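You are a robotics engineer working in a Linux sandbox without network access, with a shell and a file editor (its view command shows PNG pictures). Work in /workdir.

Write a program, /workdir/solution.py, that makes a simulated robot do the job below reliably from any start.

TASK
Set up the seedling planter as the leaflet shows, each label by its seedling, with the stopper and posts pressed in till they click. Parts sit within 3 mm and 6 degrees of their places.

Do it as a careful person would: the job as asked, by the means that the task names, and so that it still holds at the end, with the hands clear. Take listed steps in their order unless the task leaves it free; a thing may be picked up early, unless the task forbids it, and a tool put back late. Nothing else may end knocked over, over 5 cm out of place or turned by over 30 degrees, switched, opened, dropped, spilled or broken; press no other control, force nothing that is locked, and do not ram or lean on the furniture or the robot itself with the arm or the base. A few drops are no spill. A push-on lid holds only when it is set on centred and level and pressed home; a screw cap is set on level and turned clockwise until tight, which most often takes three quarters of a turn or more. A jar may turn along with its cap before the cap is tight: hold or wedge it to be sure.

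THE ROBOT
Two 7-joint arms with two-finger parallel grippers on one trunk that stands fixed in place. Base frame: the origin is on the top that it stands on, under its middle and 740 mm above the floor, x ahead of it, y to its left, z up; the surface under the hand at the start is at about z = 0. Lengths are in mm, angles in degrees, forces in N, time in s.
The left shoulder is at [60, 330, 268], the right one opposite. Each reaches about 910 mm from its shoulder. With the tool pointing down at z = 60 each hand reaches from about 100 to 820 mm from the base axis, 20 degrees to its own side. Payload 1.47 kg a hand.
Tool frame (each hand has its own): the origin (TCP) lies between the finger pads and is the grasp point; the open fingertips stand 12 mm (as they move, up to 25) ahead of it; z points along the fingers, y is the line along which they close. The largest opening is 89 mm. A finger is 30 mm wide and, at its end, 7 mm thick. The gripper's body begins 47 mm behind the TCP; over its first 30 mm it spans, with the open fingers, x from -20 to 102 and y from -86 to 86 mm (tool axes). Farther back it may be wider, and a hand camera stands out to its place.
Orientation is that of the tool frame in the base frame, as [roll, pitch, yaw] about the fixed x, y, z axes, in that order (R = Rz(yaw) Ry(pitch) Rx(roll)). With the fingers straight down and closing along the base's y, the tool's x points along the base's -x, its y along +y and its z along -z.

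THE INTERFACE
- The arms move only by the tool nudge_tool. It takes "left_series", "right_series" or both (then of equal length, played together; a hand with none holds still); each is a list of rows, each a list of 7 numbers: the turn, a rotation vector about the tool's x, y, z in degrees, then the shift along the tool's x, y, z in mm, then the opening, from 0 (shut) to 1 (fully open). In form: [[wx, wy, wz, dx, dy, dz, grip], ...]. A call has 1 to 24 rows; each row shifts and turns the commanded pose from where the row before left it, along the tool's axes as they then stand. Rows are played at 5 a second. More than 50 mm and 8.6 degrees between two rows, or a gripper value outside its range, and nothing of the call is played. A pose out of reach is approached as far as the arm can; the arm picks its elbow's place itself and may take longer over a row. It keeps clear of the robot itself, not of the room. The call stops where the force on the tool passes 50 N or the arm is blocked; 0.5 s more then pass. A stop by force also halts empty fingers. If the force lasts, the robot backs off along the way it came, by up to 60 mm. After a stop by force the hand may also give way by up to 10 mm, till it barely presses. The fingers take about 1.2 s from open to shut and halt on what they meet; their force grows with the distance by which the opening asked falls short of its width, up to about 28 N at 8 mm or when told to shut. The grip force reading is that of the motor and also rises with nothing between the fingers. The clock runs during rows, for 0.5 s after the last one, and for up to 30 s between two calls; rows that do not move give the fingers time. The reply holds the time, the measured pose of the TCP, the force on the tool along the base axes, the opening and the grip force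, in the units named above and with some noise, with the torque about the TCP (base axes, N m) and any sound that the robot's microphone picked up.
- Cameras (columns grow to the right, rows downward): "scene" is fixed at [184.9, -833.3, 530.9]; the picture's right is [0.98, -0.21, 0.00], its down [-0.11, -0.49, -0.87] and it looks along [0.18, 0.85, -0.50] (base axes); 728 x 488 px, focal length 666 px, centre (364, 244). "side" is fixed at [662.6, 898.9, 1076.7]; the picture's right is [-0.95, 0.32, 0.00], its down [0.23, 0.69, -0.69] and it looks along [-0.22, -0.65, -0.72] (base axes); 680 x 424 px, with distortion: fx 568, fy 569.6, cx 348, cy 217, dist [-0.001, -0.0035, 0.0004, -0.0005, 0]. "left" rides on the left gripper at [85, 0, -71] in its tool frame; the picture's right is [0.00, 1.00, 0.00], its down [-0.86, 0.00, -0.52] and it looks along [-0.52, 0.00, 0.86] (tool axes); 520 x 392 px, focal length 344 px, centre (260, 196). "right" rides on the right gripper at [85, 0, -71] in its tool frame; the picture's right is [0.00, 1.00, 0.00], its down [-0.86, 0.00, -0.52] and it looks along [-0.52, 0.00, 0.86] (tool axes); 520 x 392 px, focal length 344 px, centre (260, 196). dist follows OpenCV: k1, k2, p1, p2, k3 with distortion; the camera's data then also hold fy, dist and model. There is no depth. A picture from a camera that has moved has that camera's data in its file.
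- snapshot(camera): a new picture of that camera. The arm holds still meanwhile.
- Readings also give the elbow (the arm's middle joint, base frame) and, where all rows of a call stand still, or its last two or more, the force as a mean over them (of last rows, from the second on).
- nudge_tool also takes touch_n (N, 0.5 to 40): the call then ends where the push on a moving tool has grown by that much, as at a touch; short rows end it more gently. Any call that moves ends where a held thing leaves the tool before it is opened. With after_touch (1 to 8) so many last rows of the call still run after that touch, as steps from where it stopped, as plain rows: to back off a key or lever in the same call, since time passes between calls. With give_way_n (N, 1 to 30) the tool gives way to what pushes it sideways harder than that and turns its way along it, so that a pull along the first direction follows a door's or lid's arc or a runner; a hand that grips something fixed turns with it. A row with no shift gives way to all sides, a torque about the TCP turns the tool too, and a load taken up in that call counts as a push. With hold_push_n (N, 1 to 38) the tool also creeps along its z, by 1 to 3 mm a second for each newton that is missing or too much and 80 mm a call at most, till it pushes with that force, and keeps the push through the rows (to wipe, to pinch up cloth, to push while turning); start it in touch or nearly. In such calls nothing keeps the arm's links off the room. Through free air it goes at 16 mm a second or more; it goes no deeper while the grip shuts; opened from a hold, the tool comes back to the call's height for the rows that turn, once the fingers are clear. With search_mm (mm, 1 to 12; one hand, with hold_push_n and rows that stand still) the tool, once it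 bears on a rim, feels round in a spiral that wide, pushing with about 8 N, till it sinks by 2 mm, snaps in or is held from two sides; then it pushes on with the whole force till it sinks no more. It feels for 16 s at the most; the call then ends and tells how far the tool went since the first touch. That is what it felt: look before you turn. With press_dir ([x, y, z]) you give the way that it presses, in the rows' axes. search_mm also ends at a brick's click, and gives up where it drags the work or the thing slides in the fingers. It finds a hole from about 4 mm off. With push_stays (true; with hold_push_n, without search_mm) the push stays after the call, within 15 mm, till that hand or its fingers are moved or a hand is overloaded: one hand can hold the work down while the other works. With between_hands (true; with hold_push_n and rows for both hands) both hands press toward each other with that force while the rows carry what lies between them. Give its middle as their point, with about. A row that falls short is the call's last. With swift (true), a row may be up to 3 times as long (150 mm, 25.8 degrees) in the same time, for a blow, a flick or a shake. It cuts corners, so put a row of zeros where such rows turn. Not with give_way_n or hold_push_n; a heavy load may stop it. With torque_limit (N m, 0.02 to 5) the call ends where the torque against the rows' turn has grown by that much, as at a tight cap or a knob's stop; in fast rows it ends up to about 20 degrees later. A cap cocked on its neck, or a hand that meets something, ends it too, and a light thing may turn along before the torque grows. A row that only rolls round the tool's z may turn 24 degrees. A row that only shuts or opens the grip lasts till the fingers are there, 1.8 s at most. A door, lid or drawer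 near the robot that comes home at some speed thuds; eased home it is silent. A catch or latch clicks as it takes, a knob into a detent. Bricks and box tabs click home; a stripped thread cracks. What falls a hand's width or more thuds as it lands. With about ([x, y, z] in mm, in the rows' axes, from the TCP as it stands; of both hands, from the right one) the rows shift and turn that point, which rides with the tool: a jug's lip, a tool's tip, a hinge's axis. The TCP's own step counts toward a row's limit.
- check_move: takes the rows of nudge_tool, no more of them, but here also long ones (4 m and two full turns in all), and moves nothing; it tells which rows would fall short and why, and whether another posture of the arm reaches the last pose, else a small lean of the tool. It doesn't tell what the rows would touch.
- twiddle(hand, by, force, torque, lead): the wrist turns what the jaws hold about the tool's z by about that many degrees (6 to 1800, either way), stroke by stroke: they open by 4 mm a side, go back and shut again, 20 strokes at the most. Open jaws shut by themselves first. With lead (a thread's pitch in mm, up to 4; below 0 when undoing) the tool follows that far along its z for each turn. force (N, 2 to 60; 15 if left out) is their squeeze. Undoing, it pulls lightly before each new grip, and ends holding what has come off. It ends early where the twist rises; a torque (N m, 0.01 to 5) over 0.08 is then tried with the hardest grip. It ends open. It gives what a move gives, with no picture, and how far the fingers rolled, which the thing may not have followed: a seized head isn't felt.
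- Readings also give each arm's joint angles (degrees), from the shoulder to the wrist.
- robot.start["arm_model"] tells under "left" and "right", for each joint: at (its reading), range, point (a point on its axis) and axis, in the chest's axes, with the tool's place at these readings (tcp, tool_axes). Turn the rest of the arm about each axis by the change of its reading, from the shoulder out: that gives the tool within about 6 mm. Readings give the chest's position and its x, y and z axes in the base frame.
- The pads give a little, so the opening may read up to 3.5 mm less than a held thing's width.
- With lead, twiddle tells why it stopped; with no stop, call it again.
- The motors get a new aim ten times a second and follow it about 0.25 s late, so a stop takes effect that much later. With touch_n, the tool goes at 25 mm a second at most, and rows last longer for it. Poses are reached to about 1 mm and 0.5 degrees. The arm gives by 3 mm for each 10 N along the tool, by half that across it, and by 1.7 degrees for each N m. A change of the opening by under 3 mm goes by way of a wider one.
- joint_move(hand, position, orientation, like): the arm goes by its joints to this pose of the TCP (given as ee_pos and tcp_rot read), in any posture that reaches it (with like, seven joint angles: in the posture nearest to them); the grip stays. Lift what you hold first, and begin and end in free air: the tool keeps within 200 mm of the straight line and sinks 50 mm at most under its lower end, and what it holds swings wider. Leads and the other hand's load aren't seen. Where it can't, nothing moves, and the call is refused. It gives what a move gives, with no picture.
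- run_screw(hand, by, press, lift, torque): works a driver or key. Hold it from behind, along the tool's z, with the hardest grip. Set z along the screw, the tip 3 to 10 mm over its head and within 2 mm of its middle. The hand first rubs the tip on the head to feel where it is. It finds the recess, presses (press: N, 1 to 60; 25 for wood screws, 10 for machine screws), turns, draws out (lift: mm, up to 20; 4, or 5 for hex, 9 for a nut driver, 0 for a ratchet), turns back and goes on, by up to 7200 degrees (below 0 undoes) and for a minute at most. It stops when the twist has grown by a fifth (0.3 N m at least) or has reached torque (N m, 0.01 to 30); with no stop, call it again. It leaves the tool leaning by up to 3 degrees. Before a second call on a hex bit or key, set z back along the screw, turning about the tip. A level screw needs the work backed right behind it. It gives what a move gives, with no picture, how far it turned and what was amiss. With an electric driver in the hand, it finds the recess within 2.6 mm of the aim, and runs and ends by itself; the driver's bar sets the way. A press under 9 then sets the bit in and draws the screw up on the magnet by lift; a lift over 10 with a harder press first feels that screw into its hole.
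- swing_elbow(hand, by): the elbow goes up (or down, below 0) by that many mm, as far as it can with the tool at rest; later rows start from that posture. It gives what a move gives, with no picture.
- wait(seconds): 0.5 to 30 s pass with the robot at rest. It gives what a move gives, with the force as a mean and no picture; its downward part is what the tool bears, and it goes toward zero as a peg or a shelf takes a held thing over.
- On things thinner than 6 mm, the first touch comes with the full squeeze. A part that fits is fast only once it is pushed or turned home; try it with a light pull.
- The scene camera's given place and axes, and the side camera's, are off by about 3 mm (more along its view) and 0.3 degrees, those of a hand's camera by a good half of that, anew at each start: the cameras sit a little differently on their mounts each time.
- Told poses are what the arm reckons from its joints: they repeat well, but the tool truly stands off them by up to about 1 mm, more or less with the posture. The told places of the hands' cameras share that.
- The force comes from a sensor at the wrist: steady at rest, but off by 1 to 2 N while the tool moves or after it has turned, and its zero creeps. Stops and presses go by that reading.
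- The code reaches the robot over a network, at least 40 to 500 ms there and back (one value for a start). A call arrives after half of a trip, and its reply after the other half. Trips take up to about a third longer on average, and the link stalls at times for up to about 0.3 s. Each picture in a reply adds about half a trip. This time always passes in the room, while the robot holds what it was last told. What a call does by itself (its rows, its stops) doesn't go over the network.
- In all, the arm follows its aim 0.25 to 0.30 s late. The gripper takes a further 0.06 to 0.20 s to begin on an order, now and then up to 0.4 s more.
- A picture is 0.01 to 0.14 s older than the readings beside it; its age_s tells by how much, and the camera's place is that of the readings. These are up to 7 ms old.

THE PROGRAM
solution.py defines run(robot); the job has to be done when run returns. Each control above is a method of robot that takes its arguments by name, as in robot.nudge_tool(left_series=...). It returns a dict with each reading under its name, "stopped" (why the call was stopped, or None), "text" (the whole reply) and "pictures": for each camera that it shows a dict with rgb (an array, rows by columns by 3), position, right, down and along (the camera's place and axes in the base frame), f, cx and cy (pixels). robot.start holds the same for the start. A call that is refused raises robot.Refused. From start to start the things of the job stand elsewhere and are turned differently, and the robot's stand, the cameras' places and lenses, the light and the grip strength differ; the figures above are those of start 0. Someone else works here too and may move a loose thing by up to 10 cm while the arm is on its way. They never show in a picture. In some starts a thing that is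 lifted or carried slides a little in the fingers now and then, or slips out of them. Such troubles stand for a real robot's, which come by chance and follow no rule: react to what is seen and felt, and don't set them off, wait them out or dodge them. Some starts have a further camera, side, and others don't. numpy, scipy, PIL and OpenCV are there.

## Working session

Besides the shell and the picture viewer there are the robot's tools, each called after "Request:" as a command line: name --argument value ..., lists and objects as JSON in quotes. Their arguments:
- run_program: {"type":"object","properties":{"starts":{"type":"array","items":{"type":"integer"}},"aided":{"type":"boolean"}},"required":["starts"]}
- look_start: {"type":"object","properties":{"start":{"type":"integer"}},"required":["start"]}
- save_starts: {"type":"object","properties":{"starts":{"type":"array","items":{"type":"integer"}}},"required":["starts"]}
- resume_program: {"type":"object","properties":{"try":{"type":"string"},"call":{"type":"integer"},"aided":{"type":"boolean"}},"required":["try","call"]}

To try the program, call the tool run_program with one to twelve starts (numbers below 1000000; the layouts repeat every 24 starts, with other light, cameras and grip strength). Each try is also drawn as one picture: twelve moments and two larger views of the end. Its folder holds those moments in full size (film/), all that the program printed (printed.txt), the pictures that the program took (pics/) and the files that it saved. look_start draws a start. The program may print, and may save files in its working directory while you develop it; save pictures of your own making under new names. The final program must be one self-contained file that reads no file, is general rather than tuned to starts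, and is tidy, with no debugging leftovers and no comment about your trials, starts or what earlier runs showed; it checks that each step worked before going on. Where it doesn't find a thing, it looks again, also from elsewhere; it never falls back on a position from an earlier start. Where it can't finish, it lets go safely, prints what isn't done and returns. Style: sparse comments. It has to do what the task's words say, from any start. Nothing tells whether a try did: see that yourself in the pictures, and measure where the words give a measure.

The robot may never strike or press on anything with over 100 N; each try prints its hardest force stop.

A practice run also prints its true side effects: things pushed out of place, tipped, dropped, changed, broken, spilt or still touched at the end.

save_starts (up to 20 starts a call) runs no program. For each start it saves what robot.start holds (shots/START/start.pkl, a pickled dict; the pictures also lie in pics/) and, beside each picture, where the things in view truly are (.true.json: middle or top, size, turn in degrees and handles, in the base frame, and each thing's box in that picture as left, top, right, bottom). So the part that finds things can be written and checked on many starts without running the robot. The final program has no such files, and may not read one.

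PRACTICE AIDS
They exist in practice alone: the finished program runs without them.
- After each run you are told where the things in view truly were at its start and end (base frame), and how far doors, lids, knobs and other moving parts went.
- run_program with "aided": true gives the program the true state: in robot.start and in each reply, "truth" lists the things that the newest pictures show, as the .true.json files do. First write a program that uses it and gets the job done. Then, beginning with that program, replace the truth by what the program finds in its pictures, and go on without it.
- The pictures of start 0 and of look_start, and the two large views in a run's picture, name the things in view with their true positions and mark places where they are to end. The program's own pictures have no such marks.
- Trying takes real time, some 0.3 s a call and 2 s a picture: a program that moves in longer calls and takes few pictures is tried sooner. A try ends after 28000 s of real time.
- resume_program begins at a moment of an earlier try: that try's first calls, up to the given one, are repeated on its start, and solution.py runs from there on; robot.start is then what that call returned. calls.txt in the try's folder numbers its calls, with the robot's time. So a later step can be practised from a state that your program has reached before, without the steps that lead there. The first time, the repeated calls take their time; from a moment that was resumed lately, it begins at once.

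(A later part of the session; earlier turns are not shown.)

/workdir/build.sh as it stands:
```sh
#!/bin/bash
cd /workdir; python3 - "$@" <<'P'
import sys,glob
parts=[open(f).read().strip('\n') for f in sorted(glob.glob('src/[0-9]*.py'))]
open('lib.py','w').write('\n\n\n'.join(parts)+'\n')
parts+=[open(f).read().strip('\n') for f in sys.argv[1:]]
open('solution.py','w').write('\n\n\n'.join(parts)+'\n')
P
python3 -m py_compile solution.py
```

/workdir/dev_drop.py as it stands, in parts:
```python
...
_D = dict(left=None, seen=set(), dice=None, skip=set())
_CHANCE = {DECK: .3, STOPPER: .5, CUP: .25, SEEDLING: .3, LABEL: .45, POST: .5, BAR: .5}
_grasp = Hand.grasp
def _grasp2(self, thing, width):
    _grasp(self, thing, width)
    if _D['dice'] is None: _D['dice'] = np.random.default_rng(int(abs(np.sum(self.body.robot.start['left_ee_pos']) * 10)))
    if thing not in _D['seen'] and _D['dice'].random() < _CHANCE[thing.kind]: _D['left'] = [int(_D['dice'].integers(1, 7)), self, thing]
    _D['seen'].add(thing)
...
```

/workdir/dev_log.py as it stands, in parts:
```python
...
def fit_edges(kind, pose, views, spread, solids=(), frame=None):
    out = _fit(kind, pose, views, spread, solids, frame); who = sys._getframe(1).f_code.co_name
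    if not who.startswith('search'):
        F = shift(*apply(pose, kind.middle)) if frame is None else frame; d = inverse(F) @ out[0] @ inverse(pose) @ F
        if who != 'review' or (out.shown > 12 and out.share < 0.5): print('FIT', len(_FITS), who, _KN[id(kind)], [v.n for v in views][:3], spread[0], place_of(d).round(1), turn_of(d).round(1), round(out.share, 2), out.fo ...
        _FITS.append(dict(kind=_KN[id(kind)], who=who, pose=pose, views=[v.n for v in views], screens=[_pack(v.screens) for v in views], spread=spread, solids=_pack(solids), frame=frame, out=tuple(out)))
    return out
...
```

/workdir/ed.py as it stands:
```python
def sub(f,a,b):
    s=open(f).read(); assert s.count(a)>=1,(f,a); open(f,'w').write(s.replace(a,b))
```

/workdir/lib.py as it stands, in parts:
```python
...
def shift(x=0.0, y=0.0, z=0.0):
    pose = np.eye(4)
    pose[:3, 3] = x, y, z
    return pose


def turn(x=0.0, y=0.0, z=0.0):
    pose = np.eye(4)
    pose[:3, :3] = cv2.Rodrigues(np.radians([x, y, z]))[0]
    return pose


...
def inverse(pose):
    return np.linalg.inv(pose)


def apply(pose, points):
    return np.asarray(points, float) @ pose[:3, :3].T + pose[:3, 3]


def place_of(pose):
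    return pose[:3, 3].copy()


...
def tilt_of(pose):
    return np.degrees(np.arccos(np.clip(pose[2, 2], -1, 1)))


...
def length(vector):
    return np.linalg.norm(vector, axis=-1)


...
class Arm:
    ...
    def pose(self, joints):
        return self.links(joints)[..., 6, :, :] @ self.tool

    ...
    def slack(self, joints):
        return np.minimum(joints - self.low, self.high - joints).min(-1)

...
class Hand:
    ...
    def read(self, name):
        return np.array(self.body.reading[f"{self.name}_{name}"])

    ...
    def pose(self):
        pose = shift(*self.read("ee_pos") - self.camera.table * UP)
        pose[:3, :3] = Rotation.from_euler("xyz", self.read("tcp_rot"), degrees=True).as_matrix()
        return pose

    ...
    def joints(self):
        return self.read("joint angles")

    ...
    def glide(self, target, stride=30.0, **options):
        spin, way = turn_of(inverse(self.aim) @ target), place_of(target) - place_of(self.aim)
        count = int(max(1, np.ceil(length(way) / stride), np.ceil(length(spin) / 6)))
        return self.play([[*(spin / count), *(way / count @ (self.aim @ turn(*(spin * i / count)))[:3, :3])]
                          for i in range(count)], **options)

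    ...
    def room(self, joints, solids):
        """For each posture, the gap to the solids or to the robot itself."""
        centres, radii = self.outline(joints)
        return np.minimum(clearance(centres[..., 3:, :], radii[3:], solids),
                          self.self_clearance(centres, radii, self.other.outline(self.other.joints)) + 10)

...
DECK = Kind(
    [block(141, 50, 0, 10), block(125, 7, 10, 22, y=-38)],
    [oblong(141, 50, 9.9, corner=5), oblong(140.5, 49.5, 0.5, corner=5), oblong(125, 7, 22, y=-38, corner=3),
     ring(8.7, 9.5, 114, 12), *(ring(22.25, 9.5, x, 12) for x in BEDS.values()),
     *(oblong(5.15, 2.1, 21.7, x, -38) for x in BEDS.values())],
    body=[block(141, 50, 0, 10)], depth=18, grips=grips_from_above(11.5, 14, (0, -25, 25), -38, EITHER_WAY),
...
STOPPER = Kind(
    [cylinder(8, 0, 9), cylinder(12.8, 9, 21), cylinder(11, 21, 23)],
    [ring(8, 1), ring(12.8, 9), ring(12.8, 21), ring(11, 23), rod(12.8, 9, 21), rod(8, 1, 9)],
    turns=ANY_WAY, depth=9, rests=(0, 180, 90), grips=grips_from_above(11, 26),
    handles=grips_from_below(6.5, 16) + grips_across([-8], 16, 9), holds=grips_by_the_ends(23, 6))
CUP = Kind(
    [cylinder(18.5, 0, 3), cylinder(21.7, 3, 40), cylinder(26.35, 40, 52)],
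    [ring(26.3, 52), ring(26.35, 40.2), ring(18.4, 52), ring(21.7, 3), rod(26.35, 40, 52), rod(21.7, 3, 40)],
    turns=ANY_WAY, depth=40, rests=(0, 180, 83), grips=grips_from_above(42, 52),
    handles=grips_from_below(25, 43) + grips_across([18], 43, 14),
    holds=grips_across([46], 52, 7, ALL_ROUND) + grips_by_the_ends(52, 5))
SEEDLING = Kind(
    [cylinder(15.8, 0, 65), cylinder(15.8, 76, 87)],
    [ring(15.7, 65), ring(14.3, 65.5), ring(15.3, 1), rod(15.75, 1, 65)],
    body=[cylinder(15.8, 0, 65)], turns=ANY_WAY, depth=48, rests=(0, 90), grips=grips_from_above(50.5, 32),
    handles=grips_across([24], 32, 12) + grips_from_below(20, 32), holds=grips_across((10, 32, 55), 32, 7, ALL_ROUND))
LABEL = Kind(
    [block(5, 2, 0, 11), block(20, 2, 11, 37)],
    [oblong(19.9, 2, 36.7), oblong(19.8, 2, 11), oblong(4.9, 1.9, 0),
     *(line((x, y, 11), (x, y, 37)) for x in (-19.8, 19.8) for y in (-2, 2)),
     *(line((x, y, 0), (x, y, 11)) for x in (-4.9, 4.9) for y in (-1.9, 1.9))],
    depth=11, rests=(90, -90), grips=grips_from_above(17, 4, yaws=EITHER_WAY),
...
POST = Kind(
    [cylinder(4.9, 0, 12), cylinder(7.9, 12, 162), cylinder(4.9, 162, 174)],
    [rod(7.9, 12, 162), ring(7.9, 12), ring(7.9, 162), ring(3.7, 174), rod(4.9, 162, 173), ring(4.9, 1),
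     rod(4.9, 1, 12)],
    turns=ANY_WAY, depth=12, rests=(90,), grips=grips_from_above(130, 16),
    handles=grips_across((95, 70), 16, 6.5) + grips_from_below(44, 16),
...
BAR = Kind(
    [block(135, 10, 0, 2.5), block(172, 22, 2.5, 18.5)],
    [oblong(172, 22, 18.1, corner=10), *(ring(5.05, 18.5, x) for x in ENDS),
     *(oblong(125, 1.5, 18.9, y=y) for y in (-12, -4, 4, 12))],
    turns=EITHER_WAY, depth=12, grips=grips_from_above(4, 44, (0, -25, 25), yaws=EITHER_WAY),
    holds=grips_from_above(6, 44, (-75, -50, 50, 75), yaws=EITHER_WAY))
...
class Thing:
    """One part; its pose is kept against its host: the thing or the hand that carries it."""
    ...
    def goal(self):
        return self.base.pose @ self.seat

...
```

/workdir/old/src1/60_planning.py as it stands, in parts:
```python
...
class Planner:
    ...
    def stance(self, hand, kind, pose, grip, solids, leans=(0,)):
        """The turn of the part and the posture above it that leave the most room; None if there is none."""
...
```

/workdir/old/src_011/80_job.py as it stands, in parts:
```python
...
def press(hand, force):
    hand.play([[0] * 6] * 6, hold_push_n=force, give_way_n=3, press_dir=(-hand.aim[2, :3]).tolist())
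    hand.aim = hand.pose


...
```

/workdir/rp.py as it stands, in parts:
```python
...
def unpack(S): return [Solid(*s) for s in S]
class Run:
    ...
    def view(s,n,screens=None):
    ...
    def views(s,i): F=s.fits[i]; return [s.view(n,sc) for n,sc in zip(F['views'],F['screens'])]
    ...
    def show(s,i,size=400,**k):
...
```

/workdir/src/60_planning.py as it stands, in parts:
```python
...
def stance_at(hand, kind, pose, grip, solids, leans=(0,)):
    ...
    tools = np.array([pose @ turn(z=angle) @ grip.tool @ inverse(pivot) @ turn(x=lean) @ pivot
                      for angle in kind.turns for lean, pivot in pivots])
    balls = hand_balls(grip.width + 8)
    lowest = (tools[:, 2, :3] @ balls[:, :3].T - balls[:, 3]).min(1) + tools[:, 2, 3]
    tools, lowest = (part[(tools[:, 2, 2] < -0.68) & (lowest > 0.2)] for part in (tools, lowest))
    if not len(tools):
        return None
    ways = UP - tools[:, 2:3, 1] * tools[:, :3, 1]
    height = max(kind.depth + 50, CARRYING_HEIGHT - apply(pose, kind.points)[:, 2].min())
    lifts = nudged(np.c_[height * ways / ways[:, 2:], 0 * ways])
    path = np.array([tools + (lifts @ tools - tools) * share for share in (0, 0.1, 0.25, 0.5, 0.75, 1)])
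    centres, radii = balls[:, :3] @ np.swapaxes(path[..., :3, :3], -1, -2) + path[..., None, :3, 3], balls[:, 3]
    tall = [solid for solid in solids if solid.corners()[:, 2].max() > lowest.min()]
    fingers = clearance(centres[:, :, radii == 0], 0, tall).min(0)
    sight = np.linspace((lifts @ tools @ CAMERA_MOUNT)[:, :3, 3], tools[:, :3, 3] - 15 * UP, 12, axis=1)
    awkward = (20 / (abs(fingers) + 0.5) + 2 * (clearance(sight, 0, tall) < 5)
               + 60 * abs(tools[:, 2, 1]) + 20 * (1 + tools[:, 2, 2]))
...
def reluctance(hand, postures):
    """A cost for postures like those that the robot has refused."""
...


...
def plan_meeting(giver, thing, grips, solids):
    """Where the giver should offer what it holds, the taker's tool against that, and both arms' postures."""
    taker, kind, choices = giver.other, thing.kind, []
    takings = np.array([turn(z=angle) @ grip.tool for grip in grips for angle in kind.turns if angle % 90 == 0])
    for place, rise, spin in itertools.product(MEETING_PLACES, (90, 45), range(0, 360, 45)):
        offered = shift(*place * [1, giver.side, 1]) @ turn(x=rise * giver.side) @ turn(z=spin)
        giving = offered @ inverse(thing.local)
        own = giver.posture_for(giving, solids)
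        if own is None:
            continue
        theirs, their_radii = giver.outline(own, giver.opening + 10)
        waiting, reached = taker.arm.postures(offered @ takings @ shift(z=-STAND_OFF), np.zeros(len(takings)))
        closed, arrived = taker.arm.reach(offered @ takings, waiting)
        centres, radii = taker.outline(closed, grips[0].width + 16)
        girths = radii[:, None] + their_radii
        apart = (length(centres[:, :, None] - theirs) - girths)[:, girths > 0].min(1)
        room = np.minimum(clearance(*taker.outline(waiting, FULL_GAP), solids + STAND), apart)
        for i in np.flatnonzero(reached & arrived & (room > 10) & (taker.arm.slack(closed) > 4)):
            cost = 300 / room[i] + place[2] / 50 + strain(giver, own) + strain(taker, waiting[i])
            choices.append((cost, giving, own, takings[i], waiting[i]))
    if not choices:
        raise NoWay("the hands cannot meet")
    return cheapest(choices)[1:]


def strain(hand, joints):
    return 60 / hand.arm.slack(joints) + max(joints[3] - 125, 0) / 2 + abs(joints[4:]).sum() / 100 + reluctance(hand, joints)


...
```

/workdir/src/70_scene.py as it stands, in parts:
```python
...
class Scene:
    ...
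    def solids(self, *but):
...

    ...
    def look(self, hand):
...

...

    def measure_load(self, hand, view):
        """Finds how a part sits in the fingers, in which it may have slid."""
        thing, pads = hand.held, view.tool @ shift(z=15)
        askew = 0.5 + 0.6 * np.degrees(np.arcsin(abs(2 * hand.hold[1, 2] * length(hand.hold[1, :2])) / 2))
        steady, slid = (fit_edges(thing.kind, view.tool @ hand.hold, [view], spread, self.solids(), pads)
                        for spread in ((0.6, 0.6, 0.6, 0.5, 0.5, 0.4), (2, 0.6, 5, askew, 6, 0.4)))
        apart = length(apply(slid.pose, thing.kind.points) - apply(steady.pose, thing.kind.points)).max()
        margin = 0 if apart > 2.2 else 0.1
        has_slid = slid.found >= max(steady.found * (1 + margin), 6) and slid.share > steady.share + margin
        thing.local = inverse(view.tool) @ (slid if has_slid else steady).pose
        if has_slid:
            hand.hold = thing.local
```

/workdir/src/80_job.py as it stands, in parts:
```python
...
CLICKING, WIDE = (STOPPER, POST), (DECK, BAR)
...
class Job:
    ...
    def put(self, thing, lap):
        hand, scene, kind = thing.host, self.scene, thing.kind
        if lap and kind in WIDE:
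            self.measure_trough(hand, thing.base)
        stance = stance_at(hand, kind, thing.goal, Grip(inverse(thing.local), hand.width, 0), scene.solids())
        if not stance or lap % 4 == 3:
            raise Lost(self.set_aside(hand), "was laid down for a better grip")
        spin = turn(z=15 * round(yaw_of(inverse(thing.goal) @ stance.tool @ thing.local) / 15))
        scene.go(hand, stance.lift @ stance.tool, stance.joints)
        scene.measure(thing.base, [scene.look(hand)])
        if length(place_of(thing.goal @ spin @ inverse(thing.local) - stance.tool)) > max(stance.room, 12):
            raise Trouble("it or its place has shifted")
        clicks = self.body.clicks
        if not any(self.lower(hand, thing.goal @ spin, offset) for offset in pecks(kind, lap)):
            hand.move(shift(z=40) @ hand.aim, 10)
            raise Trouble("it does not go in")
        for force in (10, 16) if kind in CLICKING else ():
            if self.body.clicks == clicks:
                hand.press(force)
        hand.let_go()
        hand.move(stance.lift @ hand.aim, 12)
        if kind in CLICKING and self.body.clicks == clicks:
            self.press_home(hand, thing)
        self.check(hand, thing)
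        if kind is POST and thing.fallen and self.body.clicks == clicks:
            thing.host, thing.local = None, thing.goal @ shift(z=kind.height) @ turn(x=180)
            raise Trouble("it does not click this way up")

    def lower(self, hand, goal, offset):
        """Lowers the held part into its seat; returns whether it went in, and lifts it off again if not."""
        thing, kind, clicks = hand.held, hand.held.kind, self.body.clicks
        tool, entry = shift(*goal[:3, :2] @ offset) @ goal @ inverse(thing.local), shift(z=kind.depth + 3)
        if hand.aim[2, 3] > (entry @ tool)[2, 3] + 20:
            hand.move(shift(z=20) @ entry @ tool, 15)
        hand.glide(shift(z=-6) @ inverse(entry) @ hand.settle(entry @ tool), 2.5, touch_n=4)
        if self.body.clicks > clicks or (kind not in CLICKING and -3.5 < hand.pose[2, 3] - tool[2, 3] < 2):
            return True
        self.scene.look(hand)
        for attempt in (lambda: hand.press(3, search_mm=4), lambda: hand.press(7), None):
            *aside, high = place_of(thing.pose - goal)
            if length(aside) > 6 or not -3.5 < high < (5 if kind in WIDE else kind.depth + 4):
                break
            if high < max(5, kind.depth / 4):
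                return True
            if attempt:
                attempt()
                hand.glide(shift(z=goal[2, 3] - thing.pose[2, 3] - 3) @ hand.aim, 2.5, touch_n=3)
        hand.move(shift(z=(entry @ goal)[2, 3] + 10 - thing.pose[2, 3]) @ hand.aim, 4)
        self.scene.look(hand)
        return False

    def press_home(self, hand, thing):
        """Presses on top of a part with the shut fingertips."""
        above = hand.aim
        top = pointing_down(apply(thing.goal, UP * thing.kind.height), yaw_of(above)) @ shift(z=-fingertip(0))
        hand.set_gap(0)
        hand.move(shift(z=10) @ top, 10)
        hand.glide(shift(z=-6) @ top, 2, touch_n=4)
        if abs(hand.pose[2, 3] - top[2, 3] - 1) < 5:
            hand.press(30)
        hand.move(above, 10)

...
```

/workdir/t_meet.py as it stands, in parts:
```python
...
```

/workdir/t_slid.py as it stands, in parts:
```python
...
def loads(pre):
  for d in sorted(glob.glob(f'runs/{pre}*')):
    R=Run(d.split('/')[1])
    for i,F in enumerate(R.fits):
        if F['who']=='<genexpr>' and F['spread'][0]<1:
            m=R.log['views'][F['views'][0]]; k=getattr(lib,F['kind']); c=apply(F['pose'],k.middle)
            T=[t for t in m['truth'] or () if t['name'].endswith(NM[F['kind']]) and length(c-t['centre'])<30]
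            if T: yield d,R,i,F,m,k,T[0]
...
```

```bash
cd /workdir && cat > /tmp/e.py <<'EOF'
from ed import sub
import re
L,S,J='src/60_planning.py','src/70_scene.py','src/80_job.py'
sub(L,'''        if own is None:
            continue''','''        if own is None or giving[2, 2] > 0.27:
            continue''')
sub(L,'''        for i in np.flatnonzero(reached & arrived & (room > 10) & (taker.arm.slack(closed) > 4)):
            cost = 300 / room[i] + place[2] / 50 + strain(giver, own) + strain(taker, waiting[i])''','''        reached &= arrived & (taker.arm.slack(closed) > 4) & ((offered @ takings)[:, 2, 2] < 0.27)
        for i in np.flatnonzero(reached & (room > 10)):
            cost = 300 / room[i] + place[2] / 50 + strain(giver, own) + strain(taker, waiting[i])''')
sub(L,"(90, 45), range(0, 360, 45))","(90, 65, 40), range(0, 360, 45))")
sub(L,'''    return 60 / hand.arm.slack(joints) + max(joints[3] - 125, 0) / 2 + abs(joints[4:]).sum() / 100 + reluctance(hand, joints)''',
'''    bent = 60 / hand.arm.slack(joints) + max(joints[3] - 125, 0) / 2 + abs(joints[4:]).sum() / 100
    return bent + 10 * max(hand.arm.pose(joints)[2, 2], 0) + reluctance(hand, joints)''')
sub(L,"CARRYING_HEIGHT - apply(pose, kind.points)[:, 2].min())","CARRYING_HEIGHT + kind.radius / 6 - apply(pose, kind.points)[:, 2].min())")
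s=open(S).read(); s=s[:s.index('    def measure_load')]+'''    def measure_load(self, hand, view):
        """Finds how a part sits in the fingers, in which it may have slid or swung; a label's swing does not show."""
        thing, kind, pads = hand.held, hand.held.kind, view.tool @ shift(z=15)
        askew = np.degrees(abs(hand.hold[1, 2]) * length(hand.hold[1, :2]))
        loose = 2, 0.6, 5, 0.5 + 0.6 * askew, 0.5 if kind is LABEL else 6, 0.4

        def fitted(spread, swing=0):
            return fit_edges(kind, pads @ turn(y=swing) @ shift(z=-15) @ hand.hold, [view], spread, self.solids(), pads)

        steady, slid = fitted((0.6, 0.6, 0.6, 0.5, 0.5, 0.4)), fitted(loose)
        if max(steady.share, slid.share) < 0.5 and kind is not LABEL:
            slid = max((fitted(loose, swing) for swing in range(-36, 37, 6)), key=lambda fit: fit.found * fit.share)
        apart = length(apply(slid.pose, kind.points) - apply(steady.pose, kind.points)).max()
        margin = 0 if apart > 2.2 else 0.1
        has_slid = slid.found >= max(steady.found * (1 + margin), 6) and slid.share > max(steady.share + margin, 0.4)
        thing.local = inverse(view.tool) @ (slid if has_slid else steady).pose
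        if has_slid:
            hand.hold = thing.local
'''
open(S,'w').write(s)
s=open(J).read(); a=s.index("        self.scene.look(hand)\n        for attempt"); b=s.index("    def press_home")
s=s[:a]+'''        self.scene.look(hand)
        if self.ease_in(hand, goal):
            return True
        lifted = shift(z=(entry @ goal)[2, 3] + 10 - thing.pose[2, 3]) @ hand.aim
        if hand.glide(lifted, 2, touch_n=5 if kind in WIDE else 2):
            return True
        self.scene.look(hand)
        return False

    def ease_in(self, hand, goal):
        """Feels for the hole with a part that has stopped short of its seat; returns whether it is in."""
        thing, kind = hand.held, hand.held.kind
        deep_enough = max(5, kind.depth / 4, thing.pose[2, 3] - goal[2, 3] - 0.45 * kind.depth)
        for manner in ({"force": 3, "search_mm": 4}, {"force": 7}, None):
            *aside, high = place_of(thing.pose - goal)
            if length(aside) > 6 or not -3.5 < high < (5 if kind in WIDE else kind.depth + 6):
                return False
            if high < 3 or kind in WIDE or not manner:
                return high < deep_enough
            hand.press(**manner)
            hand.glide(shift(z=goal[2, 3] - thing.pose[2, 3] - 3) @ hand.aim, 2.5, touch_n=3)

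'''+s[b:]
s=s.replace('''returns whether it went in, and lifts it off again if not."""''','''returns whether it is in, or caught in it, and lifts it off if not."""''')
open(J,'w').write(s)
sub('t_slid.py',"F['who']=='<genexpr>'","F['who'] in('<genexpr>','fitted')")
sub('dev_drop.py',"{DECK: .3, STOPPER: .5, CUP: .25, SEEDLING: .3, LABEL: .45, POST: .5, BAR: .5}","{DECK: .4, STOPPER: .35, CUP: .25, SEEDLING: .25, LABEL: .3, POST: .25, BAR: .5}")
sub('dev_drop.py',"integers(1, 7)","choice([1, 2, 2, 2, 3, 3])")
EOF
./py /tmp/e.py && ./build.sh dev_log.py dev_drop.py
cat > /tmp/a.py <<'EOF'
from t_slid import *
import types
n=0
for d,R,i,F,m,k,t in loads('016'):
    if k not in (LABEL,DECK): continue
    v=R.views(i)[0]; th=Thing('x',k,'white'); h=types.SimpleNamespace(held=th,hold=inverse(v.tool)@F['pose'])
    if abs(tilt_of(F['pose'])-t['tilt'])>2 and k is LABEL: continue
    Scene.measure_load(types.SimpleNamespace(solids=lambda:unpack(F['solids'])),h,v); p=v.tool@th.local; e=(apply(p,k.middle)-t['centre'])@v.tool[:3,:3]; n+=1
    if length(e[[0,2]])>2.2 or abs(tilt_of(p)-t['tilt'])>2: print(d[14:],i,F['kind'],e.round(1),round(tilt_of(p)),t['tilt'])
print(n)
EOF
./py /tmp/a.py & ./py t_meet.py; wait
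```

```text
101 121 LABEL [ 1.8  0.  -2.6] 0 0
82
stopper 180 l 3 6 [480.  18. 430.] [ 10.  -6.   0. 125.  95.  81.  16.] [ -5.  -7.   0. 126.  87.  95. -29.] 4
stopper 180 r 4 5 [480. -18. 430.] [ 10.  -6.   0. 125.  95.  81.   1.] [ -5.  -7.   0. 126.  87.  95.  16.] 3
stopper 90 l 5 6 [411. 134. 331.] [  4.  15.   0.  95.  42. 118.  76.] [ 36. -14.   0. 113.  37.  61. -22.] 2
stopper 90 r 7 5 [ 411. -134.  331.] [  4.  15.   0.  95.  42. 118.  76.] [ 36. -14.   0. 113.  37.  61. -22.] 2
net cup 180 l 3 7 [480.  -1. 430.] [ 13.  -5.   0. 124.  97.  78.  16.] [-10.  -6.   0. 125.  85.  99. -29.] 3
net cup 180 r 4 7 [ 400. -119.  330.] [ -7. -13.   0. 147.  85.  95. -14.] [ 12. -12.   0. 146.  98.  82.   0.] 3
net cup 83 l 5 7 [407. 114. 348.] [  6.  14.   0.  94.  44. 118.  79.] [ 33. -15.   0. 110.  36.  65. -22.] 2
net cup 83 r 7 7 [ 407. -114.  348.] [  6.  14.   0.  94.  44. 118.  79.] [ 33. -15.   0. 110.  36.  65. -22.] 2
eedling 90 l 5 4 [429.  -9. 254.] [ 19.  27.   0.  91.  50. 102.  80.] [ 14. -21.   0. 128.  42.  68. -45.] 2
eedling 90 r 7 4 [429.   9. 254.] [ 19.  27.   0.  91.  50. 102.  80.] [ 14. -21.   0. 128.  42.  69. -45.] 2
l label 90 l 5 7 [417. 119. 357.] [  5.  16.   0.  91.  44. 120.  80.] [  35.  -14.    0.  112.   37.   62. -112.] 1
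l label 90 r 8 8 [ 417. -119.  357.] [   5.   16.    0.   91.   44.  120. -100.] [  35.  -14.    0.  112.   37.   62. -112.] 1
l label -90 l 4 7 [450.   5. 361.] [ 24. -11.   0. 121.  55.  59.  89.] [ 15. -15.   0. 111.  40.  76.   8.] 1
l label -90 r 5 8 [450.  -5. 361.] [ 24. -11.   0. 121.  55.  59.  89.] [ 15. -15.   0. 111.  40.  76.   8.] 1
mp post 90 l 5 3 [433. -35. 292.] [ 21.  28.   0.  84.  52. 105.  86.] [  4. -23.   0. 119.  40.  83. -46.] 2
mp post 90 r 7 3 [413. -85. 392.] [  9.  15.   0.  86.  48. 121.  86.] [ 24. -17.   0. 101.  37.  80. -22.] 2
```

```bash
cd /workdir && cat > /tmp/e.py <<'EOF'
from ed import sub
J='src/80_job.py'
sub(J,'''        if length(place_of(thing.goal @ spin @ inverse(thing.local) - stance.tool)) > max(stance.room, 12):
''','''        change = thing.goal @ spin @ inverse(thing.local) - stance.tool
        if length(apply(change, [(0, 0, 0), (0, 0, -80)])).max() > max(stance.room, 12):
''')
EOF
./py /tmp/e.py && ./build.sh dev_log.py dev_drop.py
```

```text
(no output)
```

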